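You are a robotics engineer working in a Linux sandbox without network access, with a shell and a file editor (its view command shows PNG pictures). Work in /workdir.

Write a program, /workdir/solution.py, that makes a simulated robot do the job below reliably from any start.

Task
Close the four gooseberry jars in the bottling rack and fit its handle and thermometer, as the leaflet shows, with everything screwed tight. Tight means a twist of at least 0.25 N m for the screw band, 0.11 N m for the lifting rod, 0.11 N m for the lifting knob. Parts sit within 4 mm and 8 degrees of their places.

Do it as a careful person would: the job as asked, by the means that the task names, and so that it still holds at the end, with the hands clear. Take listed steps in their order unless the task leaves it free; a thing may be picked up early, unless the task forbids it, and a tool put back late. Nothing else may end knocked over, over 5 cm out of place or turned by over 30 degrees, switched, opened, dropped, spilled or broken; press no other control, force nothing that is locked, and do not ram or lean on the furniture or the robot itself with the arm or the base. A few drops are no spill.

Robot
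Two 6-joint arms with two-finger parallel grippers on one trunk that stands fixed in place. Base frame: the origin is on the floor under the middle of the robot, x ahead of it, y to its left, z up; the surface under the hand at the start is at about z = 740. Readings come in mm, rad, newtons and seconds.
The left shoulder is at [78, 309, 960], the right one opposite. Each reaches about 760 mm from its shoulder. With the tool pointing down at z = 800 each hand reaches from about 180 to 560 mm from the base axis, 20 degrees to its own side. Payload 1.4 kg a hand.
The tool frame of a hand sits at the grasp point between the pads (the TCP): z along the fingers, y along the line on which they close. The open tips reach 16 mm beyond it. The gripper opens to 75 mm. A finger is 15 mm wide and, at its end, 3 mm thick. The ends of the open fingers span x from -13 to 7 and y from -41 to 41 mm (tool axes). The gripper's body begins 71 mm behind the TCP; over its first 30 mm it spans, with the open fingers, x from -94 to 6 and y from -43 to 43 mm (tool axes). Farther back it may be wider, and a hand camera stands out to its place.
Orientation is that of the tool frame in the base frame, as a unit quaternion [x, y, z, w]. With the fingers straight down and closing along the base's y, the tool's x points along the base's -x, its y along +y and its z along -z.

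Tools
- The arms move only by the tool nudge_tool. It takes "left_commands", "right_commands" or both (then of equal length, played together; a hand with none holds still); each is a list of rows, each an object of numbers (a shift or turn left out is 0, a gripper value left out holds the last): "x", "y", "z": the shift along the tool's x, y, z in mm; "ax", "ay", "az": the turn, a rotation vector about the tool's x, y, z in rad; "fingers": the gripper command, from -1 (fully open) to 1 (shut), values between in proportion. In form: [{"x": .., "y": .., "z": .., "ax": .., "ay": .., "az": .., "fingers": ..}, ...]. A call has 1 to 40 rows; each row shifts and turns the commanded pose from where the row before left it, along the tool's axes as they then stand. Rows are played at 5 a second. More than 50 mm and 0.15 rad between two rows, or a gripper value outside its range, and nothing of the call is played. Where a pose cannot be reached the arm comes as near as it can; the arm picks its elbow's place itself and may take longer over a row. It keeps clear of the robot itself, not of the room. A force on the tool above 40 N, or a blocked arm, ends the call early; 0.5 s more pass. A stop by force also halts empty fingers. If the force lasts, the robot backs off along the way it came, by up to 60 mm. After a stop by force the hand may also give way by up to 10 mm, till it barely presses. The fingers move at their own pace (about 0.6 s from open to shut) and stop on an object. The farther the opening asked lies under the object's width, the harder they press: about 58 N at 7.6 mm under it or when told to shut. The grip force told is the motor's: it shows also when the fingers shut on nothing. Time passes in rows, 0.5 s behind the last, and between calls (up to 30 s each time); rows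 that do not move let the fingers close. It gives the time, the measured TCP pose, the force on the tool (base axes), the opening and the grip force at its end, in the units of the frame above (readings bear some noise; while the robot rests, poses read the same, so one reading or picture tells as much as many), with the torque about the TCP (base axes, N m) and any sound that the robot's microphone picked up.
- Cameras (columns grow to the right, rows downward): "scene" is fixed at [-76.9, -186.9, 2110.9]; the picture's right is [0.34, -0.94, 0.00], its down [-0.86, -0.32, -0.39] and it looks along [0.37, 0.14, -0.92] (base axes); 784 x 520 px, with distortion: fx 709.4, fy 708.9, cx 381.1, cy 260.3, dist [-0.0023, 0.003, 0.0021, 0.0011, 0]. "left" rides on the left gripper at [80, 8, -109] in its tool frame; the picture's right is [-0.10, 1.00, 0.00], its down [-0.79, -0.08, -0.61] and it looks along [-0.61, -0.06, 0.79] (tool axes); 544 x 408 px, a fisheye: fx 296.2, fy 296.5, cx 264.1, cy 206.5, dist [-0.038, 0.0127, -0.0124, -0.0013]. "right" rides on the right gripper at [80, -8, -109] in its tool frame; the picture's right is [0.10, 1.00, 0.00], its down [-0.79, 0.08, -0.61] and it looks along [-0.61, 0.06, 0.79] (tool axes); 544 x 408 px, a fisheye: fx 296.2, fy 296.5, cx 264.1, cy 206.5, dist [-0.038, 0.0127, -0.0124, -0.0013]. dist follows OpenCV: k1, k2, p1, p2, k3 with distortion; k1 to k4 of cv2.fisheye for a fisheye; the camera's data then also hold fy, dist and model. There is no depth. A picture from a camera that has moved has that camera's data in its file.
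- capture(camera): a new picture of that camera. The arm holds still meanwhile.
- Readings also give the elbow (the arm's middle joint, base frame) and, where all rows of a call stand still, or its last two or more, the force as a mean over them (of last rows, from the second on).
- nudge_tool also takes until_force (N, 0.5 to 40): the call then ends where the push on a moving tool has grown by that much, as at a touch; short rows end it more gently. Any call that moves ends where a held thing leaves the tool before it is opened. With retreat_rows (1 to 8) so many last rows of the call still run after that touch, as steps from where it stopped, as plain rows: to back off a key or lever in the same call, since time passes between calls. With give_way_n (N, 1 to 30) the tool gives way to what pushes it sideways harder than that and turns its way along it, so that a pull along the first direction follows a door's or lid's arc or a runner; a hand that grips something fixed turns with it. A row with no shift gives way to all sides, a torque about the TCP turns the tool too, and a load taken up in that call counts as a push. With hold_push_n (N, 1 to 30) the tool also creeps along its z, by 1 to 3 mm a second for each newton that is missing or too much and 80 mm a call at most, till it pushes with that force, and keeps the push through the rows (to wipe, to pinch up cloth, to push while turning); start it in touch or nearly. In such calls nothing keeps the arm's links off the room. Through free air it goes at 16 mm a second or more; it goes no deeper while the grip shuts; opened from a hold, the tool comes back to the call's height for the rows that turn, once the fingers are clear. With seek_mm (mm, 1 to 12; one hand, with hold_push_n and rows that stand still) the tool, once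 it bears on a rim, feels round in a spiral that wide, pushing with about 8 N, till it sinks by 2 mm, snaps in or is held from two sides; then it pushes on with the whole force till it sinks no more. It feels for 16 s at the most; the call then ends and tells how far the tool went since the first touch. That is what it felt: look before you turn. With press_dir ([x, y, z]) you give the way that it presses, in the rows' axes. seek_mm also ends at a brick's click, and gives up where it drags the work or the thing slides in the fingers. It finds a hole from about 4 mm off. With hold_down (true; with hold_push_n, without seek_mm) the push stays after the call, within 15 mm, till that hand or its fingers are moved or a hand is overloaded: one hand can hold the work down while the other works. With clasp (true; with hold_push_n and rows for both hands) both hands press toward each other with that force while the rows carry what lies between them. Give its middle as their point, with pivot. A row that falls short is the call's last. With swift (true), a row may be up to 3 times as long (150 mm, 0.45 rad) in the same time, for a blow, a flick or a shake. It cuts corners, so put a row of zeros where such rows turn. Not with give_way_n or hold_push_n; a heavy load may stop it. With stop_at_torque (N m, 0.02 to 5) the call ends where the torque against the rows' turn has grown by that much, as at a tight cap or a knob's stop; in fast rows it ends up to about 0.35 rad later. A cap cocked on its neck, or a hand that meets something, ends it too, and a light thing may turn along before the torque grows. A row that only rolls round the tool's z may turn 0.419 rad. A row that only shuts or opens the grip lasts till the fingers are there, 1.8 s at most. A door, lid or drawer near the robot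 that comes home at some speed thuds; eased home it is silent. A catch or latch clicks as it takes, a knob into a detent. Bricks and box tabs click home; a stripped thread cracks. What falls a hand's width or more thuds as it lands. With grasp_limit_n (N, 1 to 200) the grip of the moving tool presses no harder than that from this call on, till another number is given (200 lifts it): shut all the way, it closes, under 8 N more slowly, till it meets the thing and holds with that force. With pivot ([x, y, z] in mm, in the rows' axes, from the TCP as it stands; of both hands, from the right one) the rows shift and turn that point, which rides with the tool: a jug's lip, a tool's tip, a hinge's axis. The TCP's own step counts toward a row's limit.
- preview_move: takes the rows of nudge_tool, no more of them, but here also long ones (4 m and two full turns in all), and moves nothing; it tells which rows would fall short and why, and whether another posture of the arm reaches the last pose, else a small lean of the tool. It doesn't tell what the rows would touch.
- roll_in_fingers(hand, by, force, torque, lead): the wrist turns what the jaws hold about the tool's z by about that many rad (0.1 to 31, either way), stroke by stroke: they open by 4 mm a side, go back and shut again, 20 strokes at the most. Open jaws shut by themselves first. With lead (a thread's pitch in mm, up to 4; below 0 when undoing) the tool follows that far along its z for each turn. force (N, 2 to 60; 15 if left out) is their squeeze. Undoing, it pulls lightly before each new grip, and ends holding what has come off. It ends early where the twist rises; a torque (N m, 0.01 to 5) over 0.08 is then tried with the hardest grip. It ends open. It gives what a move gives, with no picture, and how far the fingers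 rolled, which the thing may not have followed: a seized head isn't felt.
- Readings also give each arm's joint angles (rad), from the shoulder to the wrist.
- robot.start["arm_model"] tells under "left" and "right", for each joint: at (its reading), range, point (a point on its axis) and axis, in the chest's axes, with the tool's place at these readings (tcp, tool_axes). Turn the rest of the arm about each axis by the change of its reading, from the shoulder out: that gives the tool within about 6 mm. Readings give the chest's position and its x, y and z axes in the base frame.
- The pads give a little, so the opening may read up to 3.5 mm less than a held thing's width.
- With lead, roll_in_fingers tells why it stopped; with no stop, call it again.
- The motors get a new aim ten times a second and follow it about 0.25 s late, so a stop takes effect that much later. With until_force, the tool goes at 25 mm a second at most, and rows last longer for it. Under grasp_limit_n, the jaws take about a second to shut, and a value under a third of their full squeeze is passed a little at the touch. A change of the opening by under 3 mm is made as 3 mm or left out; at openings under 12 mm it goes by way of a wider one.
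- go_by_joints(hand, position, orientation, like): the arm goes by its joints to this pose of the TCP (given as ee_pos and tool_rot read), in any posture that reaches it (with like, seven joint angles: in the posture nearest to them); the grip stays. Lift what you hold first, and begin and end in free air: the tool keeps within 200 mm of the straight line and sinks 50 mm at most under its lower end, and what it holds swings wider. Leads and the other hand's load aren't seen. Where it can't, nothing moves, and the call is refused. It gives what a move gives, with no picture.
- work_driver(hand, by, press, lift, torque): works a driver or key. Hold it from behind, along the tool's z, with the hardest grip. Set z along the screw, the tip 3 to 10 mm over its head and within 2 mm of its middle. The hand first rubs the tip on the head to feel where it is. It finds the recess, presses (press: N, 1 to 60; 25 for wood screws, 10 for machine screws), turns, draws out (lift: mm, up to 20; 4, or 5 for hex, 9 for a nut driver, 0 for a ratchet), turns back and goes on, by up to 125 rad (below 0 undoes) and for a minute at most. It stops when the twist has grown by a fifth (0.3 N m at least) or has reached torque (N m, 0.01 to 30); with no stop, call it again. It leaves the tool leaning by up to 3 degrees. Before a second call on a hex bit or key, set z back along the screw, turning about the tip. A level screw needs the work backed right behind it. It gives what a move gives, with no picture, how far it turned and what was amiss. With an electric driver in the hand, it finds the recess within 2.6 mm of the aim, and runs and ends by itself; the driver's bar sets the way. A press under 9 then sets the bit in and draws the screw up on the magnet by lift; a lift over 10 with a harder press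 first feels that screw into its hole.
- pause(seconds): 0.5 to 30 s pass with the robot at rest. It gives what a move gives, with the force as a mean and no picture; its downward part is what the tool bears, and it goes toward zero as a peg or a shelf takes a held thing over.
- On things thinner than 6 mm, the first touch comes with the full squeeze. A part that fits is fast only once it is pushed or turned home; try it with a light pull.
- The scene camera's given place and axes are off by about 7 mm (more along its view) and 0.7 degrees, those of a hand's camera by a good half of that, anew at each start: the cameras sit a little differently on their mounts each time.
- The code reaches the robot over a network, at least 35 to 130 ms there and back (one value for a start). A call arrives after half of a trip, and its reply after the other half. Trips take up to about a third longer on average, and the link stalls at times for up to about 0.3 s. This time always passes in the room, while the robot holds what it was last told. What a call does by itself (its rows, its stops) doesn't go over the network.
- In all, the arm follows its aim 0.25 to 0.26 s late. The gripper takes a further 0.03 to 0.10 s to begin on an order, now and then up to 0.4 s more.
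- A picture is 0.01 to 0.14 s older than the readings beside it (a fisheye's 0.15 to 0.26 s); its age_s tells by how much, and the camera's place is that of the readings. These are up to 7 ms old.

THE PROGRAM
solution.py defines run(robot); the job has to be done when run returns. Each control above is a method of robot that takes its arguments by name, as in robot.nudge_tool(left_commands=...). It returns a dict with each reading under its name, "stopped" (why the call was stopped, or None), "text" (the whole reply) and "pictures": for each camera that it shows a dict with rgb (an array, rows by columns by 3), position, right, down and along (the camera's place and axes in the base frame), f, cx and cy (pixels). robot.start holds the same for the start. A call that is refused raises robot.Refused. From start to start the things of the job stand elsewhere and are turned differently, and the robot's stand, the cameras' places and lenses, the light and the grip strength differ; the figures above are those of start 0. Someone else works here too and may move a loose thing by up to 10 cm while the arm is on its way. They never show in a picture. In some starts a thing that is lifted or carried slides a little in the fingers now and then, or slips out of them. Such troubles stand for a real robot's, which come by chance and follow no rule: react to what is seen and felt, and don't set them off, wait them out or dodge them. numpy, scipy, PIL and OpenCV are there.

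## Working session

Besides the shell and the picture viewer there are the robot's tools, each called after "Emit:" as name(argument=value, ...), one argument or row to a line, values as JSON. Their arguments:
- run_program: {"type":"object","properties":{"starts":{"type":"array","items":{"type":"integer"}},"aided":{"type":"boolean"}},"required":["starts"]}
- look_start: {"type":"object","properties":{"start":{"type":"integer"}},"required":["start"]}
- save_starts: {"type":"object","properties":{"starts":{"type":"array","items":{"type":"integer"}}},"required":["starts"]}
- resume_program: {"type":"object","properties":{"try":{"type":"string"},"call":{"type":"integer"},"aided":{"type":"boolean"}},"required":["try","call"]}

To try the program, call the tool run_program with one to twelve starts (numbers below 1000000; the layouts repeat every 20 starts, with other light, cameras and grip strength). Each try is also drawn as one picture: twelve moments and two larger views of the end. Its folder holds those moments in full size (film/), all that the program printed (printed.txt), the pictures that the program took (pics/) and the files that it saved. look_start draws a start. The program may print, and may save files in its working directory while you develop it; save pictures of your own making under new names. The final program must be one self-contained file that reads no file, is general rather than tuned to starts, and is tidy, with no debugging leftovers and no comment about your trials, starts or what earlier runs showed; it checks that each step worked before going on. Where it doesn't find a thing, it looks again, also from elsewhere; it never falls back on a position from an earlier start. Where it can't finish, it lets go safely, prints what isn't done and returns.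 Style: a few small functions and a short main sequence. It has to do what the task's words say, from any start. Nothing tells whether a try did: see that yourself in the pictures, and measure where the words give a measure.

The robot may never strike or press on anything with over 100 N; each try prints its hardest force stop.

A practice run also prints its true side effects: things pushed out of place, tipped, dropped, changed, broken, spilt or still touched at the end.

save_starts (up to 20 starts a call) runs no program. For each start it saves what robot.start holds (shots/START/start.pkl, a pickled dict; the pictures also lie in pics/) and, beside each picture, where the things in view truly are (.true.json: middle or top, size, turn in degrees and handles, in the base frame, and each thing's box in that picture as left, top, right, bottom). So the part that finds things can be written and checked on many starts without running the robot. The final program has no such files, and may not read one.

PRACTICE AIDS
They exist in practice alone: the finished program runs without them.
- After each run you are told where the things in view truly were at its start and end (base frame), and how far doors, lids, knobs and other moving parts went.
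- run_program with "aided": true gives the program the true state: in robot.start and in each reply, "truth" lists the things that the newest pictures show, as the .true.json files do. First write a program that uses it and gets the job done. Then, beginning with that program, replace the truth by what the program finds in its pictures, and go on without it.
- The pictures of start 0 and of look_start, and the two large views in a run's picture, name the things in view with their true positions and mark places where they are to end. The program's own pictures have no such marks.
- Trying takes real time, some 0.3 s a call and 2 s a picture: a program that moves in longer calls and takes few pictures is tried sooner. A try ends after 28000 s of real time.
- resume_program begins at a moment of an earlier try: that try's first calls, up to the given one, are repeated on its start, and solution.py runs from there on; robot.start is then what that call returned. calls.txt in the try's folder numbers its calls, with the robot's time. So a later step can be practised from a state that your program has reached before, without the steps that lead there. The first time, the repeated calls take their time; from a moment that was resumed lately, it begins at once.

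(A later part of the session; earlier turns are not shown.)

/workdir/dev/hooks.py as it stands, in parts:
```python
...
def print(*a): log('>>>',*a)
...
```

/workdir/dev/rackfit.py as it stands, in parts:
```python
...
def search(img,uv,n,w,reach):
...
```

Emit:
run_program(
  starts=[100,101,102,103,104,105,106,107,108,109],
)

```text
start 100: the program ran to its end; ended at 1987 s after 1107 calls; force stops 0; side effects: none; picture: runs/066_start100/film.png
truly, at the start (base frame, mm): bottling rack middle [437.0, -76.0, 765.0], turned -94.0 degrees; gooseberry jar middle [324.0, -470.0, 776.0], turned 68.0 degrees; rubber ring middle [285.0, 85.0, 764.0], turned -90.0 degrees; glass lid middle [255.0, 27.0, 752.0], turned 80.0 degrees; gooseberry jar middle [611.0, -277.0, 776.0], turned 149.0 degrees; rubber ring middle [360.0, 85.0, 764.0], turned -90.0 degrees; glass lid middle [360.0, 160.0, 761.0], turned -90.0 degrees; gooseberry jar middle [527.0, -476.0, 776.0], turned 65.0 degrees; rubber ring middle [435.0, 85.0, 764.0], turned -90.0 degrees; glass lid middle [435.0, 160.0, 761.0], turned -90.0 degrees; gooseberry jar middle [249.0, -190.0, 776.0], turned -98.0 degrees; rubber ring middle [510.0, 85.0, 764.0], turned -90.0 degrees; glass lid middle [380.0, 293.0, 752.0], turned -110.0 degrees; bottling thermometer middle [510.0, 235.0, 821.0], turned -90.0 degrees; screw band middle [257.0, -346.0, 760.0], turned -45.0 degrees; screw band middle [360.0, -383.0, 760.0], turned -90.0 degrees
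truly, at the end (base frame, mm): bottling rack middle [438.0, -77.0, 765.0], turned -94.0 degrees; gooseberry jar middle [481.0, -127.0, 784.0], turned 147.0 degrees; rubber ring middle [482.0, -127.0, 820.0], turned -146.0 degrees; glass lid middle [480.0, -128.0, 824.0], turned 37.0 degrees; gooseberry jar middle [393.0, -27.0, 784.0], turned -155.0 degrees; rubber ring middle [486.0, -33.0, 820.0], turned -78.0 degrees; glass lid middle [388.0, -122.0, 824.0], turned -146.0 degrees; gooseberry jar middle [486.0, -33.0, 784.0], turned 146.0 degrees; rubber ring middle [388.0, -122.0, 820.0], turned -32.0 degrees; glass lid middle [486.0, -33.0, 824.0], turned -108.0 degrees; gooseberry jar middle [388.0, -122.0, 784.0], turned -153.0 degrees; rubber ring middle [392.0, -26.0, 820.0], turned -164.0 degrees; glass lid middle [392.0, -26.0, 824.0], turned 176.0 degrees; bottling thermometer middle [514.0, -81.0, 819.0], turned -114.0 degrees; screw band middle [393.0, -27.0, 817.0], turned -143.0 degrees; screw band middle [486.0, -33.0, 817.0], turned 130.0 degrees

start 101: the program ran to its end; ended at 2065 s after 1172 calls; force stops 0; side effects: none; picture: runs/066_start101/film.png
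truly, at the start (base frame, mm): bottling rack middle [434.0, -58.0, 765.0], turned -98.0 degrees; gooseberry jar middle [262.0, -171.0, 782.0], turned -166.0 degrees; rubber ring middle [285.0, 135.0, 764.0], turned -90.0 degrees; glass lid middle [318.0, 343.0, 752.0], turned 130.0 degrees; gooseberry jar middle [353.0, -240.0, 786.0], turned -104.0 degrees; rubber ring middle [360.0, 135.0, 764.0], turned -90.0 degrees; glass lid middle [360.0, 210.0, 761.0], turned -90.0 degrees; gooseberry jar middle [433.0, -239.0, 786.0], turned -70.0 degrees; rubber ring middle [435.0, 135.0, 764.0], turned -90.0 degrees; glass lid middle [435.0, 210.0, 761.0], turned -90.0 degrees; gooseberry jar middle [599.0, -204.0, 776.0], turned -85.0 degrees; rubber ring middle [510.0, 135.0, 764.0], turned -90.0 degrees; glass lid middle [568.0, 129.0, 752.0], turned 2.0 degrees; bottling thermometer middle [510.0, 285.0, 821.0], turned -90.0 degrees; screw band middle [244.0, -272.0, 760.0], turned -175.0 degrees; screw band middle [353.0, -336.0, 760.0], turned -90.0 degrees
truly, at the end (base frame, mm): bottling rack middle [434.0, -58.0, 765.0], turned -98.0 degrees; gooseberry jar middle [486.0, -18.0, 784.0], turned -156.0 degrees; rubber ring middle [485.0, -18.0, 820.0], turned -77.0 degrees; glass lid middle [394.0, -5.0, 824.0], turned 22.0 degrees; gooseberry jar middle [381.0, -99.0, 784.0], turned -99.0 degrees; rubber ring middle [475.0, -111.0, 820.0], turned -68.0 degrees; glass lid middle [380.0, -99.0, 824.0], turned -120.0 degrees; gooseberry jar middle [475.0, -110.0, 784.0], turned -39.0 degrees; rubber ring middle [380.0, -100.0, 820.0], turned -36.0 degrees; glass lid middle [486.0, -18.0, 824.0], turned -108.0 degrees; gooseberry jar middle [395.0, -5.0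, 784.0], turned -40.0 degrees; rubber ring middle [394.0, -5.0, 820.0], turned -159.0 degrees; glass lid middle [474.0, -111.0, 824.0], turned -26.0 degrees; bottling thermometer middle [509.0, -67.0, 819.0], turned -128.0 degrees; screw band middle [395.0, -5.0, 817.0], turned 67.0 degrees; screw band middle [486.0, -18.0, 817.0], turned 122.0 degrees

start 102: the program ran to its end; ended at 2259 s after 1228 calls; force stops 0; side effects: none; picture: runs/066_start102/film.png
truly, at the start (base frame, mm): bottling rack middle [492.0, -180.0, 765.0], turned -99.0 degrees; gooseberry jar middle [388.0, -350.0, 786.0], turned -111.0 degrees; rubber ring middle [385.0, -15.0, 764.0], turned -90.0 degrees; glass lid middle [512.0, 145.0, 761.0], turned 94.0 degrees; gooseberry jar middle [370.0, -576.0, 776.0], turned -171.0 degrees; rubber ring middle [460.0, -15.0, 764.0], turned -90.0 degrees; glass lid middle [460.0, 60.0, 761.0], turned -90.0 degrees; gooseberry jar middle [594.0, -266.0, 766.0], turned -89.0 degrees; rubber ring middle [535.0, -15.0, 764.0], turned -90.0 degrees; glass lid middle [535.0, 60.0, 761.0], turned -90.0 degrees; gooseberry jar middle [569.0, -549.0, 776.0], turned 118.0 degrees; rubber ring middle [610.0, -15.0, 764.0], turned -90.0 degrees; glass lid middle [532.0, 222.0, 751.0], turned 162.0 degrees; bottling thermometer middle [610.0, 135.0, 821.0], turned -90.0 degrees; screw band middle [385.0, -480.0, 760.0], turned -87.0 degrees; screw band middle [465.0, -476.0, 760.0], turned -87.0 degrees
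truly, at the end (base frame, mm): bottling rack middle [492.0, -181.0, 765.0], turned -99.0 degrees; gooseberry jar middle [531.0, -234.0, 784.0], turned -100.0 degrees; rubber ring middle [531.0, -234.0, 820.0], turned -67.0 degrees; glass lid middle [453.0, -128.0, 824.0], turned -16.0 degrees; gooseberry jar middle [545.0, -142.0, 784.0], turned -98.0 degrees; rubber ring middle [545.0, -142.0, 820.0], turned -42.0 degrees; glass lid middle [530.0, -233.0, 824.0], turned -89.0 degrees; gooseberry jar middle [439.0, -220.0, 784.0], turned 80.0 degrees; rubber ring middle [438.0, -220.0, 820.0], turned -125.0 degrees; glass lid middle [545.0, -142.0, 824.0], turned -104.0 degrees; gooseberry jar middle [453.0, -127.0, 784.0], turned -161.0 degrees; rubber ring middle [454.0, -127.0, 820.0], turned -105.0 degrees; glass lid middle [438.0, -220.0, 824.0], turned 97.0 degrees; bottling thermometer middle [568.0, -192.0, 819.0], turned -117.0 degrees; screw band middle [439.0, -220.0, 817.0], turned 116.0 degrees; screw band middle [531.0, -234.0, 817.0], turned 120.0 degrees

start 103: the program ran to its end; ended at 1945 s after 1072 calls; force stops 0; side effects: none; picture: runs/066_start103/film.png
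truly, at the start (base frame, mm): bottling rack middle [470.0, -125.0, 765.0], turned -92.0 degrees; gooseberry jar middle [302.0, -300.0, 786.0], turned 66.0 degrees; rubber ring middle [335.0, 35.0, 764.0], turned -90.0 degrees; glass lid middle [598.0, 103.0, 761.0], turned 141.0 degrees; gooseberry jar middle [310.0, -195.0, 776.0], turned -134.0 degrees; rubber ring middle [410.0, 35.0, 764.0], turned -90.0 degrees; glass lid middle [410.0, 110.0, 761.0], turned -90.0 degrees; gooseberry jar middle [299.0, -416.0, 786.0], turned -8.0 degrees; rubber ring middle [485.0, 35.0, 764.0], turned -90.0 degrees; glass lid middle [485.0, 110.0, 761.0], turned -90.0 degrees; gooseberry jar middle [316.0, -523.0, 776.0], turned -48.0 degrees; rubber ring middle [560.0, 35.0, 764.0], turned -90.0 degrees; glass lid middle [548.0, 244.0, 754.0], turned -95.0 degrees; bottling thermometer middle [560.0, 185.0, 821.0], turned -90.0 degrees; screw band middle [389.0, -355.0, 760.0], turned -147.0 degrees; screw band middle [410.0, -433.0, 760.0], turned -90.0 degrees
truly, at the end (base frame, mm): bottling rack middle [469.0, -125.0, 765.0], turned -93.0 degrees; gooseberry jar middle [514.0, -174.0, 784.0], turned 146.0 degrees; rubber ring middle [514.0, -174.0, 820.0], turned -118.0 degrees; glass lid middle [426.0, -76.0, 824.0], turned 111.0 degrees; gooseberry jar middle [420.0, -171.0, 784.0], turned -152.0 degrees; rubber ring middle [519.0, -79.0, 820.0], turned -85.0 degrees; glass lid middle [519.0, -79.0, 824.0], turned -140.0 degrees; gooseberry jar middle [425.0, -76.0, 784.0], turned 27.0 degrees; rubber ring middle [420.0, -171.0, 820.0], turned -109.0 degrees; glass lid middle [514.0, -175.0, 824.0], turned -126.0 degrees; gooseberry jar middle [518.0, -80.0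, 784.0], turned 30.0 degrees; rubber ring middle [424.0, -76.0, 820.0], turned -63.0 degrees; glass lid middle [420.0, -172.0, 824.0], turned 131.0 degrees; bottling thermometer middle [546.0, -128.0, 819.0], turned -109.0 degrees; screw band middle [518.0, -80.0, 817.0], turned 62.0 degrees; screw band middle [514.0, -174.0, 817.0], turned 113.0 degrees

start 104: the program ran to its end; ended at 2401 s after 1410 calls; force stops 1, the hardest at 40 N; side effects: none; picture: runs/066_start104/film.png
truly, at the start (base frame, mm): bottling rack middle [410.0, 50.0, 765.0], turned -90.0 degrees; gooseberry jar middle [439.0, -321.0, 776.0], turned -50.0 degrees; rubber ring middle [285.0, 235.0, 764.0], turned -90.0 degrees; glass lid middle [255.0, 94.0, 751.0], turned 39.0 degrees; gooseberry jar middle [616.0, -123.0, 776.0], turned -180.0 degrees; rubber ring middle [360.0, 235.0, 764.0], turned -90.0 degrees; glass lid middle [360.0, 310.0, 761.0], turned -90.0 degrees; gooseberry jar middle [316.0, -339.0, 776.0], turned -113.0 degrees; rubber ring middle [435.0, 235.0, 764.0], turned -90.0 degrees; glass lid middle [435.0, 310.0, 761.0], turned -90.0 degrees; gooseberry jar middle [552.0, 40.0, 776.0], turned -106.0 degrees; rubber ring middle [510.0, 235.0, 764.0], turned -90.0 degrees; glass lid middle [546.0, 456.0, 751.0], turned 119.0 degrees; bottling thermometer middle [510.0, 385.0, 821.0], turned -90.0 degrees; screw band middle [263.0, -27.0, 750.0], turned -57.0 degrees; screw band middle [355.0, -251.0, 760.0], turned -83.0 degrees
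truly, at the end (base frame, mm): bottling rack middle [410.0, 50.0, 765.0], turned -90.0 degrees; gooseberry jar middle [457.0, 3.0, 784.0], turned 30.0 degrees; glass lid middle [365.0, 3.0, 824.0], turned 21.0 degrees; gooseberry jar middle [363.0, 96.0, 784.0], turned -152.0 degrees; rubber ring middle [364.0, 3.0, 820.0], turned 47.0 degrees; glass lid middle [362.0, 97.0, 824.0], turned -106.0 degrees; gooseberry jar middle [364.0, 3.0, 784.0], turned -31.0 degrees; rubber ring middle [457.0, 96.0, 820.0], turned -114.0 degrees; glass lid middle [458.0, 3.0, 824.0], turned -133.0 degrees; gooseberry jar middle [457.0, 96.0, 784.0], turned -149.0 degrees; rubber ring middle [457.0, 3.0, 820.0], turned -27.0 degrees; glass lid middle [456.0, 97.0, 824.0], turned 74.0 degrees; bottling thermometer middle [486.0, 50.0, 819.0], turned -134.0 degrees; screw band middle [363.0, 96.0, 817.0], turned 82.0 degrees; screw band middle [364.0, 3.0, 817.0], turned 122.0 degrees; screw band middle [457.0, 3.0, 817.0], turned 116.0 degrees

start 105: the program ran to its end; ended at 2138 s after 1161 calls; force stops 0; side effects: none; picture: runs/066_start105/film.png
truly, at the start (base frame, mm): bottling rack middle [461.0, -135.0, 765.0], turned -88.0 degrees; gooseberry jar middle [330.0, -337.0, 786.0], turned -82.0 degrees; rubber ring middle [335.0, 35.0, 764.0], turned -90.0 degrees; glass lid middle [512.0, 253.0, 751.0], turned 22.0 degrees; gooseberry jar middle [305.0, -124.0, 776.0], turned -68.0 degrees; rubber ring middle [410.0, 35.0, 764.0], turned -90.0 degrees; glass lid middle [410.0, 110.0, 761.0], turned -90.0 degrees; gooseberry jar middle [514.0, -294.0, 786.0], turned 71.0 degrees; rubber ring middle [485.0, 35.0, 764.0], turned -90.0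 degrees; glass lid middle [485.0, 110.0, 761.0], turned -90.0 degrees; gooseberry jar middle [648.0, -309.0, 776.0], turned -10.0 degrees; rubber ring middle [560.0, 35.0, 764.0], turned -90.0 degrees; glass lid middle [603.0, -35.0, 751.0], turned -167.0 degrees; bottling thermometer middle [560.0, 185.0, 821.0], turned -90.0 degrees; screw band middle [329.0, -514.0, 750.0], turned 116.0 degrees; screw band middle [410.0, -433.0, 760.0], turned -90.0 degrees
truly, at the end (base frame, mm): bottling rack middle [461.0, -135.0, 765.0], turned -88.0 degrees; gooseberry jar middle [507.0, -87.0, 784.0], turned -30.0 degrees; rubber ring middle [511.0, -181.0, 820.0], turned -108.0 degrees; glass lid middle [415.0, -185.0, 824.0], turned -12.0 degrees; gooseberry jar middle [416.0, -185.0, 784.0], turned -90.0 degrees; glass lid middle [510.0, -181.0, 824.0], turned -91.0 degrees; gooseberry jar middle [511.0, -181.0, 784.0], turned 151.0 degrees; rubber ring middle [415.0, -185.0, 820.0], turned -119.0 degrees; glass lid middle [507.0, -88.0, 824.0], turned -106.0 degrees; gooseberry jar middle [413.0, -91.0, 784.0], turned -29.0 degrees; rubber ring middle [414.0, -91.0, 820.0], turned -142.0 degrees; glass lid middle [414.0, -91.0, 824.0], turned -144.0 degrees; bottling thermometer middle [537.0, -133.0, 819.0], turned -110.0 degrees; screw band middle [511.0, -181.0, 817.0], turned -19.0 degrees; screw band middle [416.0, -185.0, 817.0], turned 117.0 degrees; screw band middle [507.0, -87.0, 817.0], turned 114.0 degrees

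start 106: the program ran to its end; ended at 2161 s after 1180 calls; force stops 1, the hardest at 40 N; side effects: none; picture: runs/066_start106/film.png
truly, at the start (base frame, mm): bottling rack middle [476.0, 139.0, 765.0], turned -97.0 degrees; gooseberry jar middle [304.0, 224.0, 776.0], turned -103.0 degrees; rubber ring middle [335.0, 335.0, 764.0], turned -90.0 degrees; glass lid middle [350.0, 477.0, 761.0], turned 23.0 degrees; gooseberry jar middle [380.0, -225.0, 776.0], turned -105.0 degrees; rubber ring middle [410.0, 335.0, 764.0], turned -90.0 degrees; glass lid middle [410.0, 410.0, 761.0], turned -90.0 degrees; gooseberry jar middle [514.0, -20.0, 786.0], turned -34.0 degrees; rubber ring middle [485.0, 335.0, 764.0], turned -90.0 degrees; glass lid middle [485.0, 410.0, 761.0], turned -90.0 degrees; gooseberry jar middle [580.0, -223.0, 776.0], turned -125.0 degrees; rubber ring middle [560.0, 335.0, 764.0], turned -90.0 degrees; glass lid middle [489.0, 525.0, 761.0], turned 140.0 degrees; bottling thermometer middle [560.0, 485.0, 821.0], turned -90.0 degrees; screw band middle [330.0, -133.0, 760.0], turned -90.0 degrees; screw band middle [410.0, -133.0, 760.0], turned -90.0 degrees
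truly, at the end (base frame, mm): bottling rack middle [476.0, 139.0, 765.0], turned -97.0 degrees; gooseberry jar middle [517.0, 88.0, 784.0], turned -159.0 degrees; rubber ring middle [518.0, 88.0, 820.0], turned -158.0 degrees; glass lid middle [434.0, 191.0, 824.0], turned -167.0 degrees; gooseberry jar middle [435.0, 191.0, 784.0], turned -99.0 degrees; glass lid middle [424.0, 97.0, 824.0], turned -99.0 degrees; gooseberry jar middle [529.0, 181.0, 784.0], turned 22.0 degrees; glass lid middle [517.0, 89.0, 824.0], turned -121.0 degrees; gooseberry jar middle [424.0, 98.0, 784.0], turned -99.0 degrees; rubber ring middle [435.0, 190.0, 820.0], turned -179.0 degrees; glass lid middle [528.0, 181.0, 824.0], turned 55.0 degrees; bottling thermometer middle [551.0, 131.0, 819.0], turned -134.0 degrees; screw band middle [529.0, 181.0, 817.0], turned 110.0 degrees; screw band middle [517.0, 88.0, 817.0], turned 105.0 degrees; screw band middle [424.0, 98.0, 817.0], turned 100.0 degrees; screw band middle [435.0, 191.0, 817.0], turned 108.0 degrees

start 107: the program ran to its end; ended at 2265 s after 1311 calls; force stops 0; side effects: none; picture: runs/066_start107/film.png
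truly, at the start (base frame, mm): bottling rack middle [509.0, 61.0, 765.0], turned -86.0 degrees; gooseberry jar middle [380.0, -137.0, 786.0], turned -82.0 degrees; rubber ring middle [385.0, 235.0, 764.0], turned -90.0 degrees; glass lid middle [652.0, 317.0, 761.0], turned -133.0 degrees; gooseberry jar middle [510.0, -36.0, 773.0], turned -1.0 degrees; rubber ring middle [460.0, 235.0, 764.0], turned -90.0 degrees; glass lid middle [460.0, 310.0, 761.0], turned -90.0 degrees; gooseberry jar middle [716.0, -142.0, 776.0], turned 46.0 degrees; rubber ring middle [535.0, 235.0, 764.0], turned -90.0 degrees; glass lid middle [535.0, 310.0, 761.0], turned -90.0 degrees; gooseberry jar middle [620.0, -137.0, 786.0], turned -90.0 degrees; rubber ring middle [610.0, 235.0, 764.0], turned -90.0 degrees; glass lid middle [671.0, 459.0, 751.0], turned 66.0 degrees; bottling thermometer middle [610.0, 385.0, 821.0], turned -90.0 degrees; screw band middle [359.0, -11.0, 750.0], turned 42.0 degrees; screw band middle [460.0, -233.0, 760.0], turned -90.0 degrees
truly, at the end (base frame, mm): bottling rack middle [509.0, 61.0, 765.0], turned -86.0 degrees; gooseberry jar middle [552.0, 112.0, 784.0], turned -85.0 degrees; rubber ring middle [559.0, 19.0, 820.0], turned -129.0 degrees; glass lid middle [466.0, 11.0, 824.0], turned 173.0 degrees; gooseberry jar middle [559.0, 18.0, 784.0], turned -144.0 degrees; glass lid middle [552.0, 113.0, 824.0], turned -116.0 degrees; gooseberry jar middle [458.0, 104.0, 784.0], turned 33.0 degrees; rubber ring middle [466.0, 11.0, 820.0], turned -145.0 degrees; glass lid middle [559.0, 19.0, 824.0], turned -144.0 degrees; gooseberry jar middle [466.0, 11.0, 784.0], turned -25.0 degrees; rubber ring middle [458.0, 104.0, 820.0], turned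 178.0 degrees; glass lid middle [458.0, 104.0, 824.0], turned 44.0 degrees; bottling thermometer middle [584.0, 67.0, 819.0], turned -123.0 degrees; screw band middle [559.0, 18.0, 817.0], turned -125.0 degrees; screw band middle [466.0, 11.0, 817.0], turned 108.0 degrees; screw band middle [552.0, 112.0, 817.0], turned 99.0 degrees

start 108: the program ran to its end; ended at 2066 s after 1146 calls; force stops 0; side effects: none; picture: runs/066_start108/film.png
truly, at the start (base frame, mm): bottling rack middle [432.0, -98.0, 765.0], turned -89.0 degrees; gooseberry jar middle [384.0, -282.0, 786.0], turned -96.0 degrees; rubber ring middle [285.0, 85.0, 764.0], turned -90.0 degrees; glass lid middle [453.0, 244.0, 761.0], turned 148.0 degrees; gooseberry jar middle [468.0, -476.0, 776.0], turned 79.0 degrees; rubber ring middle [360.0, 85.0, 764.0], turned -90.0 degrees; glass lid middle [360.0, 160.0, 761.0], turned -90.0 degrees; gooseberry jar middle [274.0, -167.0, 776.0], turned 7.0 degrees; rubber ring middle [435.0, 85.0, 764.0], turned -90.0 degrees; glass lid middle [435.0, 160.0, 761.0], turned -90.0 degrees; gooseberry jar middle [586.0, -275.0, 781.0], turned -118.0 degrees; rubber ring middle [510.0, 85.0, 764.0], turned -90.0 degrees; glass lid middle [441.0, 316.0, 751.0], turned 85.0 degrees; bottling thermometer middle [510.0, 235.0, 821.0], turned -90.0 degrees; screw band middle [294.0, -461.0, 750.0], turned 43.0 degrees; screw band middle [360.0, -381.0, 760.0], turned -90.0 degrees
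truly, at the end (base frame, mm): bottling rack middle [432.0, -98.0, 765.0], turned -89.0 degrees; gooseberry jar middle [479.0, -146.0, 784.0], turned -31.0 degrees; rubber ring middle [478.0, -146.0, 820.0], turned -117.0 degrees; glass lid middle [384.0, -54.0, 824.0], turned -51.0 degrees; gooseberry jar middle [478.0, -50.0, 784.0], turned 150.0 degrees; rubber ring middle [477.0, -51.0, 820.0], turned -104.0 degrees; glass lid middle [386.0, -148.0, 824.0], turned -164.0 degrees; gooseberry jar middle [386.0, -147.0, 784.0], turned -30.0 degrees; rubber ring middle [385.0, -147.0, 820.0], turned -136.0 degrees; glass lid middle [479.0, -147.0, 824.0], turned -126.0 degrees; gooseberry jar middle [384.0, -53.0, 784.0], turned -92.0 degrees; rubber ring middle [384.0, -53.0, 820.0], turned -75.0 degrees; glass lid middle [476.0, -51.0, 824.0], turned 7.0 degrees; bottling thermometer middle [508.0, -98.0, 819.0], turned -126.0 degrees; screw band middle [386.0, -147.0, 817.0], turned -95.0 degrees; screw band middle [384.0, -53.0, 817.0], turned 128.0 degrees

start 109: the program ran to its end; ended at 2038 s after 1168 calls; force stops 1, the hardest at 50 N; side effects: none; picture: runs/066_start109/film.png
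truly, at the start (base frame, mm): bottling rack middle [440.0, 59.0, 765.0], turned -103.0 degrees; gooseberry jar middle [494.0, -106.0, 786.0], turned 134.0 degrees; rubber ring middle [335.0, 235.0, 764.0], turned -90.0 degrees; glass lid middle [313.0, 443.0, 755.0], turned -100.0 degrees; gooseberry jar middle [605.0, -59.0, 776.0], turned -102.0 degrees; rubber ring middle [410.0, 235.0, 764.0], turned -90.0 degrees; glass lid middle [410.0, 310.0, 761.0], turned -90.0 degrees; gooseberry jar middle [624.0, -149.0, 782.0], turned -136.0 degrees; rubber ring middle [485.0, 235.0, 764.0], turned -90.0 degrees; glass lid middle [485.0, 310.0, 761.0], turned -90.0 degrees; gooseberry jar middle [499.0, -314.0, 780.0], turned 121.0 degrees; rubber ring middle [560.0, 235.0, 764.0], turned -90.0 degrees; glass lid middle [544.0, 481.0, 751.0], turned 104.0 degrees; bottling thermometer middle [560.0, 385.0, 821.0], turned -90.0 degrees; screw band middle [315.0, -247.0, 760.0], turned 148.0 degrees; screw band middle [410.0, -233.0, 760.0], turned -90.0 degrees
truly, at the end (base frame, mm): bottling rack middle [440.0, 59.0, 765.0], turned -103.0 degrees; gooseberry jar middle [476.0, 3.0, 784.0], turned 138.0 degrees; rubber ring middle [476.0, 3.0, 820.0], turned -153.0 degrees; glass lid middle [405.0, 117.0, 824.0], turned 169.0 degrees; gooseberry jar middle [383.0, 23.0, 784.0], turned -104.0 degrees; glass lid middle [383.0, 23.0, 824.0], turned -103.0 degrees; gooseberry jar middle [405.0, 116.0, 784.0], turned -104.0 degrees; gooseberry jar middle [496.0, 94.0, 784.0], turned -165.0 degrees; rubber ring middle [404.0, 117.0, 820.0], turned -153.0 degrees; glass lid middle [476.0, 3.0, 824.0], turned 47.0 degrees; bottling thermometer middle [513.0, 42.0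, 819.0], turned -127.0 degrees; screw band middle [405.0, 116.0, 817.0], turned -19.0 degrees; screw band middle [383.0, 23.0, 817.0], turned 118.0 degrees; screw band middle [476.0, 3.0, 817.0], turned 108.0 degrees; screw band middle [496.0, 94.0, 817.0], turned 109.0 degrees; lifting rod middle [440.0, 59.0, 821.0], turned -138.0 degrees
```

```bash
cd /workdir; for s in 100 101 102 103 104 105 106 107 108 109; do echo "#### $s"; grep -E ">>>|   ! " runs/066_start$s/trace.txt | sed 's/Trying again: //; s/(the readings.*measured one//; s/; the commanded.*measured one//' | cut -c1-140; done
```

```text
#### 100
1106  1982 >>> All done.
#### 101
 190   364 >>> the fingers did not get the ring.
 273   513 >>> the fingers did not get the ring.
 370   684 >>> the ring is no longer under the hand.
 374   690 >>> the ring is not where it was.
1171  2061 >>> All done.
#### 102
 129   276 >>> the right hand has met something on its way down.
 428   805    ! right stopped in row 2 (right hand): the held thing left the tool [] [] [ 437.2 -218.   822.4]
 599  1084 >>> the left hand cannot reach [ 459. -126.  866.].
 868  1537 >>> the band does not seem to sit right.
 964  1697 >>> the thermometer does not seem to sit right.
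1227  2255 >>> All done.
#### 103
1071  1941 >>> All done.
#### 104
 215   408 >>> the fingers did not get the ring.
 233   433 >>> the fingers did not get the ring.
 359   645    ! left stopped in row 1 (left hand): the force on the tool passed its limit at 40 N  [] [] [335.9 242.9 775.8]
 373   663    ! left None [] ["left hand out of reach, approached as far as the arm can: row 1 (row 1: the arm would meet the robot's body; 
 377   668 >>> the ring is not where it was.
 692  1125 >>> the lid does not go in.
1409  2397 >>> All done.
#### 105
 979  1765 >>> the knob does not seem to sit right.
 987  1778 >>> the knob is not where it was.
1024  1856 >>> no hand can take the knob.
1032  1873 >>> no hand can take the knob.
1040  1889 >>> no hand can take the knob.
1048  1905 >>> no hand can take the knob.
1056  1922 >>> no hand can take the knob.
1064  1938 >>> no hand can take the knob.
1072  1954 >>> no hand can take the knob.
1080  1970 >>> no hand can take the knob.
1088  1986 >>> no hand can take the knob.
1096  2002 >>> no hand can take the knob.
1104  2019 >>> no hand can take the knob.
1112  2035 >>> no hand can take the knob.
1120  2051 >>> no hand can take the knob.
1128  2067 >>> no hand can take the knob.
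1136  2084 >>> no hand can take the knob.
1144  2100 >>> no hand can take the knob.
1152  2116 >>> no hand can take the knob.
1160  2132 >>> no hand can take the knob.
1160  2132 >>> Not finished: a knob could not be fitted. Still to be fitted: 1 x knob
#### 106
 193   383 >>> the fingers did not get the ring.
 272   515 >>> the fingers did not get the ring.
 308   570    ! left stopped in row 1 (left hand): the force on the tool passed its limit at 40 N  [] [] [349.5 199.1 762.1]
1179  2157 >>> All done.
#### 107
 216   437 >>> the fingers did not get the ring.
 358   667    ! left stopped in row 2 (left hand): the held thing left the tool [] [] [523.6 268.1 798. ]
 359   668 >>> the ring has slipped.
1121  1898 >>> the knob does not seem to sit right.
1129  1910 >>> the knob is not where it was.
1310  2261 >>> All done.
#### 108
  63   134    ! right None [] ["right hand out of reach, approached as far as the arm can: row 14 (row 14: the arm would meet the robot's bo
 326   613    ! left stopped in row 2 (left hand): the held thing left the tool [] [] [429.3 111.5 800.2]
 327   614 >>> the ring has slipped.
 505   899    ! left stopped in row 7 (left hand): the held thing left the tool [] [] [434.4 318.9 931.1]
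 505   899 >>> the left hand was stopped on its way.
 510   909 >>> the lid is not where it was.
 698  1202    ! right stopped in row 2 (right hand): the held thing left the tool [] [] [ 438.2 -380.9  801. ]
 698  1202 >>> the band has slipped.
1145  2061 >>> All done.
#### 109
 199   380 >>> the fingers did not get the ring.
 214   409    ! left stopped in row 1 (left hand): the force on the tool passed its limit at 50 N  [] [] [337.3 232.4 787.5]
 217   412 >>> the fingers did not get the ring.
 286   516    ! right stopped in row 1 (right hand): the held thing left the tool [] [] [473.5   0.  822. ]
 998  1731 >>> the knob is not where it was.
1167  2034 >>> All done.
```

View /workdir/runs/066_start109/film.png

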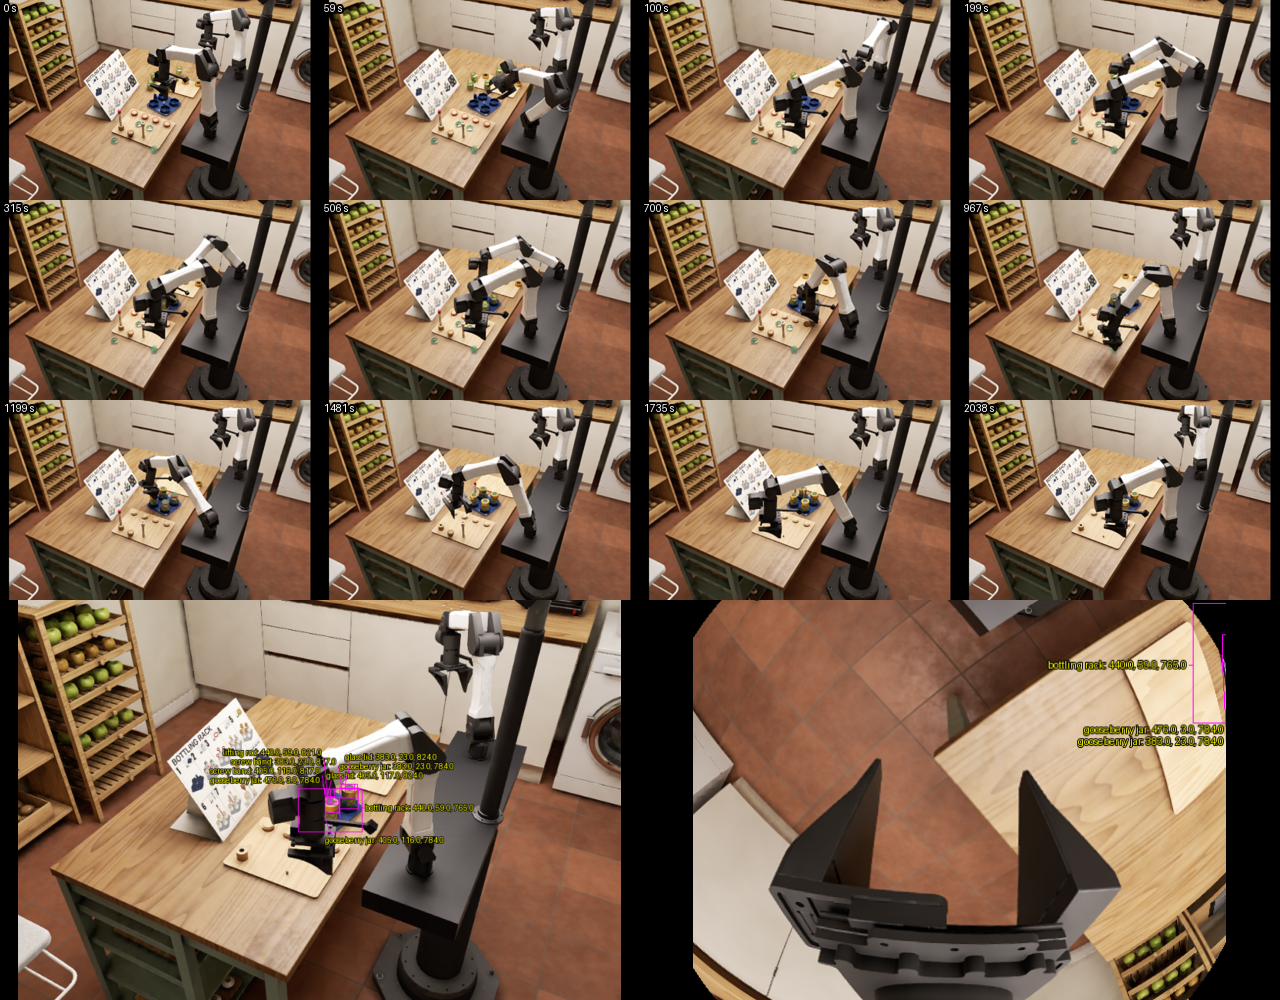

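```bash
cd /workdir && for s in 105 107; do echo "#### $s"; awk '/== knob/{f=1} f' runs/066_start$s/trace.txt | sed 's/ elbow [0-9. ]*//' | cut -c1-150 | head -$([ $s = 105 ] && echo 42 || echo 48); done
```

```text
#### 105
 930  1690 == knob cpu 208
 935  1702 inspect knob l [443.9 298.8 739.1] lean 4.3 yaw -0 moved [ 1.8 -0.2 -0.7] score 0.33
 935  1702   leg l hold 0 cost 2.1 to [ 461.6 -135.8  876. ]
 937  1707   refine [ 0.1 -0.  -0.2][-1.7  1.7  0. ] score 0.34 share 0.52 
 937  1707   refine [-0.1  0.5 -0. ][-0.  0.  0.] score 0.34 share 0.54 
 942  1713   at l pitch 40 [ 0.7 -0.4  0.2][ 0.1 -0.3 -0. ] F [0.1 0.  0.3]
 944  1715   load w 36.6 pad [ 0.8 -0.2 10.6] [ 0.2 -0.2  0. ][ 0.   0.2 -0. ] share 0.31 
 948  1722   load w 36.6 pad [ 0.8 -0.5 10.4] [ 0.  -0.3 -0.3][ 0.1  0.4 -0.1] share 0.69 
 948  1722   rack [-1.   2.  -0.3][ 0.  0. -0.] share 0.79 count 21
 948  1722   aim [ 461.8 -134.4  875.4] [ 0.2  1.4 -0.6] share 0.60
 952  1726    press 8 from [-0.2 -0.  10.7] to [-0.8  0.6  6.8] F [-0.7  0.9  0.6] w 36.6
 953  1728    press 5 from [-0.8  0.6  6.8] to [-0.6 -0.   6.3] F [-0.5 -0.1  1.8] w 36.6
 954  1728    press 2 from [-0.6 -0.   6.3] to [ 0.2 -0.6  5.9] F [1.  0.2 1.5] w 36.6
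 955  1730    press 0 from [ 0.2 -0.6  5.9] to [ 1.1 -1.6  5.9] F [ 2.4 -2.7  3.8] w 36.6
 959  1734    press 8 from [-0.6 -0.7 10.4] to [-0.5 -0.8  9.6] F [0.1 0.9 0.5] w 36.6
 960  1735    press 5 from [-0.5 -0.8  9.6] to [-0.4 -0.7  7.2] F [-0.7  0.3  0.6] w 36.6
 961  1736    press 2 from [-0.4 -0.7  7.2] to [ 0.  -1.2  5.9] F [ 0.6 -1.1  2. ] w 36.6
 962  1738    press 0 from [ 0.  -1.2  5.9] to [ 0.8 -1.9  5.5] F [ 0.2 -0.3  2.7] w 36.6
 966  1742    press 8 from [-0.  -0.1 12.1] to [ 0.3 -0.4  7.8] F [ 0.5 -2.7  0.4] w 36.6
 967  1743    press 5 from [ 0.3 -0.4  7.8] to [-0.  -0.   4.5] F [ 0.2 -0.2 -1. ] w 36.6
 968  1744    press 2 from [-0.  -0.   4.5] to [ 0.1 -0.4  4.3] F [-1.6  0.9  1.9] w 36.6
 969  1745    press 0 from [ 0.1 -0.4  4.3] to [ 0.1 -0.4  4.2] F [-0.5  0.7  1.8] w 36.6
 970  1747    press -7 from [ 0.1 -0.4  4.2] to [ 1.4 -1.3  3. ] F [0.1 0.2 4.3] w 36.6
 973  1751   stroke r pitch 15 n 18
 979  1765   seated 0.00 [ 0.5 -1.1 -0. ] 
 979  1765   strokes 
 979  1765 >>> Trying again: the knob does not seem to sit right.
 983  1771   RACK found [0. 0. 0.][0. 0. 0.] [np.float64(0.42), np.float64(0.93), np.float64(0.92), np.float64(0.23)]
 987  1778 inspect FAIL knob [ 461.8 -134.4  895.4] [0.17, array([ 478.5, -131.2,  751. ]), 19] 
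 987  1778 >>> Trying again: the knob is not where it was.
1024  1856 inspect knob r [ 474.3 -122.8  779.1] lean 118.4 yaw -20 moved [-1.5 -0.5  1.7] score 0.28
1024  1856 >>> Trying again: no hand can take the knob.
1028  1865   RACK found [0. 0. 0.][0. 0. 0.] [np.float64(0.45), np.float64(0.93), np.float64(0.45), np.float64(0.2)]
1032  1873 inspect knob r [ 474.9 -121.9  777.3] lean 118.2 yaw -20 moved [ 0.9  1.  -1.8] score 0.23
1032  1873 >>> Trying again: no hand can take the knob.
1036  1881   RACK found [0. 0. 0.][0. 0. 0.] [np.float64(0.38), np.float64(0.94), np.float64(0.39), np.float64(0.93)]
1040  1889 inspect knob r [ 474.6 -122.5  777.2] lean 118.0 yaw -19 moved [ 0.  -0.3  0. ] score 0.25
1040  1889 >>> Trying again: no hand can take the knob.
1044  1898   RACK found [0. 0. 0.][0. 0. 0.] [np.float64(0.42), np.float64(0.93), np.float64(0.42), np.float64(0.21)]
1048  1905 inspect knob r [ 474.4 -121.9  777.7] lean 116.8 yaw -20 moved [-0.4  0.2  0.8] score 0.23
1048  1905 >>> Trying again: no hand can take the knob.
1052  1914   RACK found [0. 0. 0.][0. 0. 0.] [np.float64(0.4), np.float64(0.91), np.float64(0.4), np.float64(0.22)]
#### 107
1085  1848 == knob cpu 227
1089  1857 inspect knob l [512.3 391.5 742.6] lean 3.3 yaw -0 moved [ 2.5 -2.8 -7.5] score 0.28
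1089  1857   leg l hold 0 cost 0.6 to [505.1  66.4 876. ]
1091  1862   refine [ 0.  -0.   0.1][-0.3 -0.1 -0. ] score 0.03 share 0.43 
1091  1862   refine [0.1 0.1 0. ][-0.  0. -0.] score 0.04 share 0.14 
1095  1866   at l pitch 20 [-0.5  0.1 -0.3][-0.2  0.   0.1] F [ 0.3 -0.9 -0.1]
1097  1868   load w 37.1 pad [-1.8  0.   9.3] [-0.  0. -0.][-0. -0.  0.] share 0.06 
1101  1874   load w 37.1 pad [-0.1 -0.  13.4] [ 1.7 -0.   4. ][-0.  -0.4  0. ] share 0.25 
1101  1874   rack [-1.3  0.3 -0.7][0.  0.  0.2] share 0.89 count 79
1101  1874   aim [505.8  66.5 874.6] [ 0.8  0.1 -1.4] share 0.46
1105  1878    press 8 from [ 0.5 -1.1  8.8] to [ 0.1 -0.4  6.3] F [ 1.4 -0.7  0.7] w 37.1
1106  1879    press 5 from [ 0.1 -0.4  6.3] to [-0.4  0.   4.2] F [ 1.  -0.5 -0.1] w 37.1
1107  1880    press 2 from [-0.4  0.   4.2] to [-0.5  0.   1.8] F [ 1.5 -0.8 -0.7] w 37.1
1108  1881    press 0 from [-0.5  0.   1.8] to [ 0.2 -0.4  0.4] F [0.7 0.  0.3] w 37.1
1109  1882    press -2 from [ 0.2 -0.4  0.4] to [-0.5  0.  -3.4] F [ 1.3 -1.4 -0.2] w 37.1
1110  1883    press -5 from [-0.5  0.  -3.4] to [ 0.  -0.3 -4.1] F [ 2.2 -1.7  3.2] w 37.1
1111  1884    press -8 from [ 0.  -0.3 -4.1] to [-0.1 -0.1 -3.7] F [ 5.  -3.2  2.4] w 37.1
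1112  1885    press -10 from [-0.1 -0.1 -3.7] to [-0.1 -0.  -4.8] F [-1.9  1.6  1.7] w 37.1
1113  1886    press -11 from [-0.1 -0.  -4.8] to [-0.  -0.1 -5. ] F [-1.1  0.4  2.3] w 37.1
1116  1890   stroke l pitch 25 n 16
1121  1898   seated 0.00 [-6.8 -5.9  0.1] 
1121  1898   strokes 
1121  1898 >>> Trying again: the knob does not seem to sit right.
1125  1905   RACK found [0. 0. 0.][0. 0. 0.] [np.float64(0.63), np.float64(0.72), np.float64(0.27), np.float64(0.27)]
1129  1910 inspect FAIL knob [505.8  66.5 894.6] [0.22, array([497.7,  44.1, 775.7]), 6] 
1129  1910 >>> Trying again: the knob is not where it was.
1165  1985 inspect knob l [505.   68.7 879.6] lean 44.3 yaw 11 moved [ 2.   7.1 -2.5] score 0.09
1165  1985   leg l hold 0 cost 1.4 to [505.8  66.5 874.6]
1167  1990   refine [ 0.1  0.  -0.1][0.2 0.2 0.2] score 0.31 share 0.59 
1167  1990   refine [ 1.3 -0.3  0.1][ 0. -0. -0.] score 0.33 share 0.66 
1174  1997   at l pitch 20 [ 0.5 -0.9  0.5][-0.2  0.1 -0.1] F [ 0.  -0.6  0.9]
1176  1999   load w 37.1 pad [ 0.5  0.  10.4] [-0.8  0.  -0.4][ 0.  0. -0.] share 0.49 
1180  2005   load w 37.1 pad [ 0.4  0.  10.2] [-0.2 -0.  -0.2][ 0.1 -0.  -0. ] share 0.58 
1180  2005   rack [-1.7 -0.4 -0.7][0. 0. 0.] share 0.84 count 73
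1180  2005   aim [505.2  65.6 874.8] [ 0.2 -0.8 -1.2] share 0.56
1184  2010    press 8 from [-0.7 -0.2  9.5] to [-0.2  0.4  8.3] F [ 1.  -1.5  1.1] w 37.1
1185  2010    press 5 from [-0.2  0.4  8.3] to [ 0.7 -0.1  8.2] F [ 0.6 -1.2  0.1] w 37.1
1186  2012    press 2 from [ 0.7 -0.1  8.2] to [ 0.8 -0.2  7.9] F [ 1.5 -0.5  0.7] w 37.1
1190  2016    press 8 from [ 0.2  0.7 13.7] to [-0.1  0.8  7.8] F [ 0.   0.3 -0.4] w 37.1
1191  2017    press 5 from [-0.1  0.8  7.8] to [0.4 0.5 7.4] F [ 0.3 -0.1  2.1] w 37.1
1192  2018    press 2 from [0.4 0.5 7.4] to [0.2 0.6 6.6] F [ 3.4 -0.9  3.9] w 37.1
1196  2022    press 8 from [-0.5  1.1  8.1] to [-0.3  0.7  7.6] F [ 1.4 -0.4  0.7] w 37.1
1197  2023    press 5 from [-0.3  0.7  7.6] to [0.1 0.4 6.5] F [ 0.3 -0.7  0.1] w 37.1
1198  2024    press 2 from [0.1 0.4 6.5] to [0.2 0.4 6.3] F [ 2.2 -1.   1.4] w 37.1
1199  2026    press 0 from [0.2 0.4 6.3] to [0.2 0.5 3.3] F [ 2.2 -0.7  0.6] w 36.8
1200  2027    press -2 from [0.2 0.5 3.3] to [0.2 0.5 3.3] F [-0.1 -0.6  1.4] w 36.8
1201  2028    press -5 from [0.2 0.5 3.3] to [0.4 0.8 2.8] F [-0.3  0.7  2.4] w 36.8
1204  2032   stroke l pitch 25 n 16
```

```bash
cd /workdir && for s in 100 101 102 103 104 105 106 107 108 109; do echo "#### $s"; awk '/ == /{k=$4} /strokes/{n=NF-3;t=0;for(i=4;i<=NF;i++){split($i,a,":");t+=a[1]+0}; printf "%s %d [%s %s %s] ", k,t,$(NF-2),$(NF-1),$NF; if(k!="band"||++b%2==0)print ""}' runs/066_start$s/trace.txt | sed 's/:[-0-9.]*\//\//g'; done
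```

```text
#### 100
band 563 [180/0.06 15S/0.03 8S/0.01] band 565 [128/0.11 45S/-0.04 8S/0.00] 
band 555 [180/0.09 15S/-0.01 0S/-0.11] band 562 [172/0.08 38S/-0.01 8S/0.00] 
rod 2168 [142/0.04 38S/-0.16 0S/-0.16] 
knob 2184 [128/0.23 8S/-0.08 0S/-0.15] 
#### 101
band 563 [150/0.01 105S/0.00 8S/0.03] band 555 [120/0.02 75S/-0.02 0S/-0.06] 
band 563 [180/0.08 15S/0.02 8S/0.02] band 555 [180/0.06 15S/0.02 0S/0.09] 
rod 2183 [135/0.16 15S/-0.10 8S/-0.16] 
knob 2190 [120/0.09 30S/-0.05 0S/-0.09] 
#### 102
band 546 [172/0.08 30S/0.04 0S/0.02] band 563 [135/0.08 15S/0.01 8S/-0.04] 
band 555 [180/0.07 15S/-0.01 0S/0.12] band 0 [868 1537 strokes] 
band 563 [180/0.03 15S/-0.06 8S/0.05] rod 2154 [172/0.09 90S/-0.09 0S/-0.14] 
knob 2184 [128/0.16 8S/0.10 0S/-0.04] 
#### 103
band 556 [158/0.05 82S/0.00 0S/0.07] band 565 [128/0.06 45S/0.01 8S/-0.06] 
band 563 [180/0.06 15S/0.02 8S/-0.07] band 562 [172/0.06 38S/0.01 8S/0.01] 
rod 2152 [142/0.08 22S/-0.12 0S/-0.12] 
knob 2192 [128/0.21 8S/-0.12 8S/-0.12] 
#### 104
band 555 [180/0.06 15S/0.00 0S/-0.01] band 563 [180/0.07 15S/0.02 8S/-0.07] 
band 555 [180/0.05 15S/0.00 0S/0.03] band 563 [180/0.06 15S/0.00 8S/0.02] 
rod 2176 [180/0.16 8S/-0.16 8S/-0.10] 
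knob 2168 [180/0.10 8S/-0.05 0S/-0.19] 
#### 105
band 555 [180/0.06 15S/0.04 0S/-0.01] band 563 [135/0.11 15S/-0.03 8S/0.00] 
band 563 [180/0.08 15S/0.01 8S/0.02] band 563 [180/0.07 15S/-0.03 8S/-0.02] 
rod 2160 [180/0.15 0S/-0.11 0S/-0.16] 
knob 0 [979 1765 strokes] 
#### 106
band 565 [128/0.05 45S/-0.09 8S/0.06] band 555 [150/0.04 105S/-0.02 0S/0.00] 
band 563 [180/0.04 15S/-0.01 8S/0.05] band 562 [172/0.08 38S/-0.01 8S/0.00] 
rod 2175 [180/0.19 15S/-0.06 0S/-0.17] 
knob 2190 [135/0.08 30S/-0.06 0S/-0.14] 
#### 107
band 573 [98/0.13 75S/0.03 8S/-0.08] band 565 [128/0.10 45S/-0.02 8S/0.00] 
band 564 [158/0.06 82S/-0.03 8S/-0.05] band 561 [172/0.10 45S/0.03 0S/-0.01] 
rod 2191 [128/0.18 15S/-0.16 0S/-0.18] 
knob 0 [1121 1898 strokes] 
knob 2173 [112/0.04 45S/-0.02 0S/-0.13] 
#### 108
band 570 [180/0.07 15S/0.06 15S/0.02] band 554 [142/0.08 128S/0.03 0S/0.07] 
band 555 [180/0.04 15S/-0.02 0S/0.03] band 562 [172/0.04 38S/0.02 8S/0.06] 
rod 2176 [180/0.20 8S/-0.17 8S/-0.15] 
knob 2160 [142/0.14 30S/-0.08 0S/-0.17] 
#### 109
band 562 [142/0.08 128S/-0.07 8S/-0.05] band 569 [142/0.07 128S/-0.04 15S/0.01] 
band 563 [180/0.06 15S/0.01 8S/0.01] band 554 [172/0.07 38S/-0.02 0S/0.04] 
rod 2175 [150/0.04 75S/-0.10 0S/-0.18] 
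knob 2191 [128/0.20 15S/-0.09 0S/-0.13] 
```

```bash
cd /workdir
cat > /tmp/a.py <<'E'
import glob,re
for kind in ('rod','knob'):
  print('=====',kind)
  for r in sorted(glob.glob('/workdir/runs/06[456]_*')):
    k=None;cur=None
    for l in open(r+'/trace.txt'):
        m=re.search(r' == (\w+)',l)
        if m: k=m.group(1)
        if k!=kind: continue
        if '  at ' in l: pitch=l.split('pitch')[1].split()[0]
        if '  aim ' in l: cur=[];last=-99
        m=re.search(r'press (-?\d+) from \[(.*?)\] to \[(.*?)\]',l)
        if m and cur is not None:
            a=int(m.group(1));h=float(m.group(3).split()[2])
            if a>last+3: cur.append([])
            cur[-1].append((a,h));last=a
        m=re.search(r'seated (\S+)|>>> (.*)',l)
        if m and cur:
            print(r[-12:].replace('_start',' ').split('/')[-1],'p'+pitch,' '.join(f'{t[-1][1]:.1f}' if len(t)<2 or t[-2][0]-t[-1][0]<4 else f'{t[-2][1]:.1f}>{t[-1][1]:.1f}' for t in cur),'|',m.group(1) or m.group(2)[:50]);cur=None
E
python /tmp/a.py | awk '/=====/{print;next}{printf "%-62s%s",$0,(++n%2?"":"\n")}'
```

```text
===== rod
064 64 p0 6.4 -0.4 | 0.29                                     064 65 p35 8.1 1.1 | 0.33                                     
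064 66 p10 7.3 7.3 0.9 | 0.37                                 064 67 p15 7.4 1.2 | 0.35                                     
064 69 p10 9.3 9.6 9.4 9.7 9.2 9.5 9.4 9.6 9.4 9.4 9.6 9.6 2.9 | 0.35064 70 p15 8.0 8.2 0.9 | 0.32                                 
064 71 p35 8.5 1.7 | 0.35                                     064 75 p20 9.1 2.5 | 0.35                                     
064 76 p35 6.8 4.8>0.2 | 0.28                                 064 78 p20 7.9 8.0 5.7>1.7 | 0.37                             
065 82 p35 9.4 9.8 9.8 9.6 9.7 9.1 9.3 9.5 9.7 9.6 9.8 9.4 2.8 | 0.30065 83 p35 9.4 9.5 3.4 | 0.33                                 
065 86 p10 7.6 1.4 | 0.37                                     065 87 p15 8.6 2.4 | 0.37                                     
065 92 p25 7.8 1.2 | 0.31                                     065 94 p30 7.4 0.7 | 0.35                                     
065 97 p5 7.7 1.4 | 0.36                                      065 99 p10 7.0 0.6 | 0.34                                     
066 100 p25 6.6 6.7 6.9 6.8 0.1 | 0.41                        066 101 p20 9.2 9.2 2.8 | 0.37                                
066 102 p35 10.2 10.4 3.8 | 0.29                              066 103 p35 8.3 1.5 | 0.33                                    
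066 104 p0 6.0 -1.0 | 0.35                                    066 105 p35 8.4 1.1 | 0.31                                    
066 106 p10 1.4>1.2 1.9 1.4>1.0 1.5 7.9 8.2 1.5 | 0.30        066 107 p15 7.7 7.6 8.3>7.3 0.8 | 0.40                        
066 108 p25 8.5 1.4 | 0.32                                    066 109 p10 9.6 3.2 | 0.35                                    
===== knob
064 64 p5 4.7 -0.1 | 0.46                                     064 65 p40 5.4 4.7 0.4 | 0.52                                 
064 67 p20 5.1 4.2 4.3 0.6 | 0.51                             064 69 p10 5.8 4.2>1.5 | 0.50                                 
064 70 p60 5.1 3.0>1.9 | 0.33                                 064 71 p60 6.2 4.5>4.1 4.5>4.2 6.7 5.4 6.7 5.2>4.7 4.4>3.8 | 0.36
064 75 p55 5.8 1.7>1.2 | 0.50                                 064 76 p10 3.6 2.0>-0.9 | 0.53                                
064 78 p25 6.2 5.5 5.1 6.5 2.3>1.6 | 0.47                     065 82 p10 2.7 -2.2 | 0.40                                    
065 83 p30 8.1 7.5 7.6 7.7 7.6 7.7 6.7 7.7 7.3 7.6 7.7 7.5 3.1 | 0.53065 86 p20 8.0 7.6 7.7 7.8 7.5 6.5>5.7 7.6 7.7 7.7 7.5 7.4 7.5 7.5 5.7>3.0 | 0.39
065 87 p20 6.0 6.2 1.5 | 0.42                                 065 92 p60 4.0 0.1>-0.3 | 0.37                                
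065 94 p15 1.8 -2.8 | 0.64                                    065 97 p10 6.0 4.2>3.8 5.5 5.7 1.2 | 0.58                     
065 99 p15 4.7 -0.2 | 0.61                                    066 100 p30 5.8 5.1 4.7 5.7 1.6>1.4 | 0.44                    
066 101 p25 6.9 4.8>4.5 | 0.49                                066 102 p10 5.3 0.5 | 0.45                                    
066 103 p35 7.0 5.5>4.8 1.8 | 0.39                            066 104 p5 4.1 3.7 -1.3 | 0.43                                
066 105 p40 5.9 5.5 4.2>3.0 | 0.00                            066 106 p55 6.1 6.6 5.1 5.3 1.0 | 0.53                        
066 107 p20 -5.0 | 0.00                                       066 107 p20 7.9 6.6 2.8 | 0.46                                
066 108 p30 6.8 5.4 2.5>1.9 | 0.38                            066 109 p10 5.8 1.6>1.3 | 0.54                                
```

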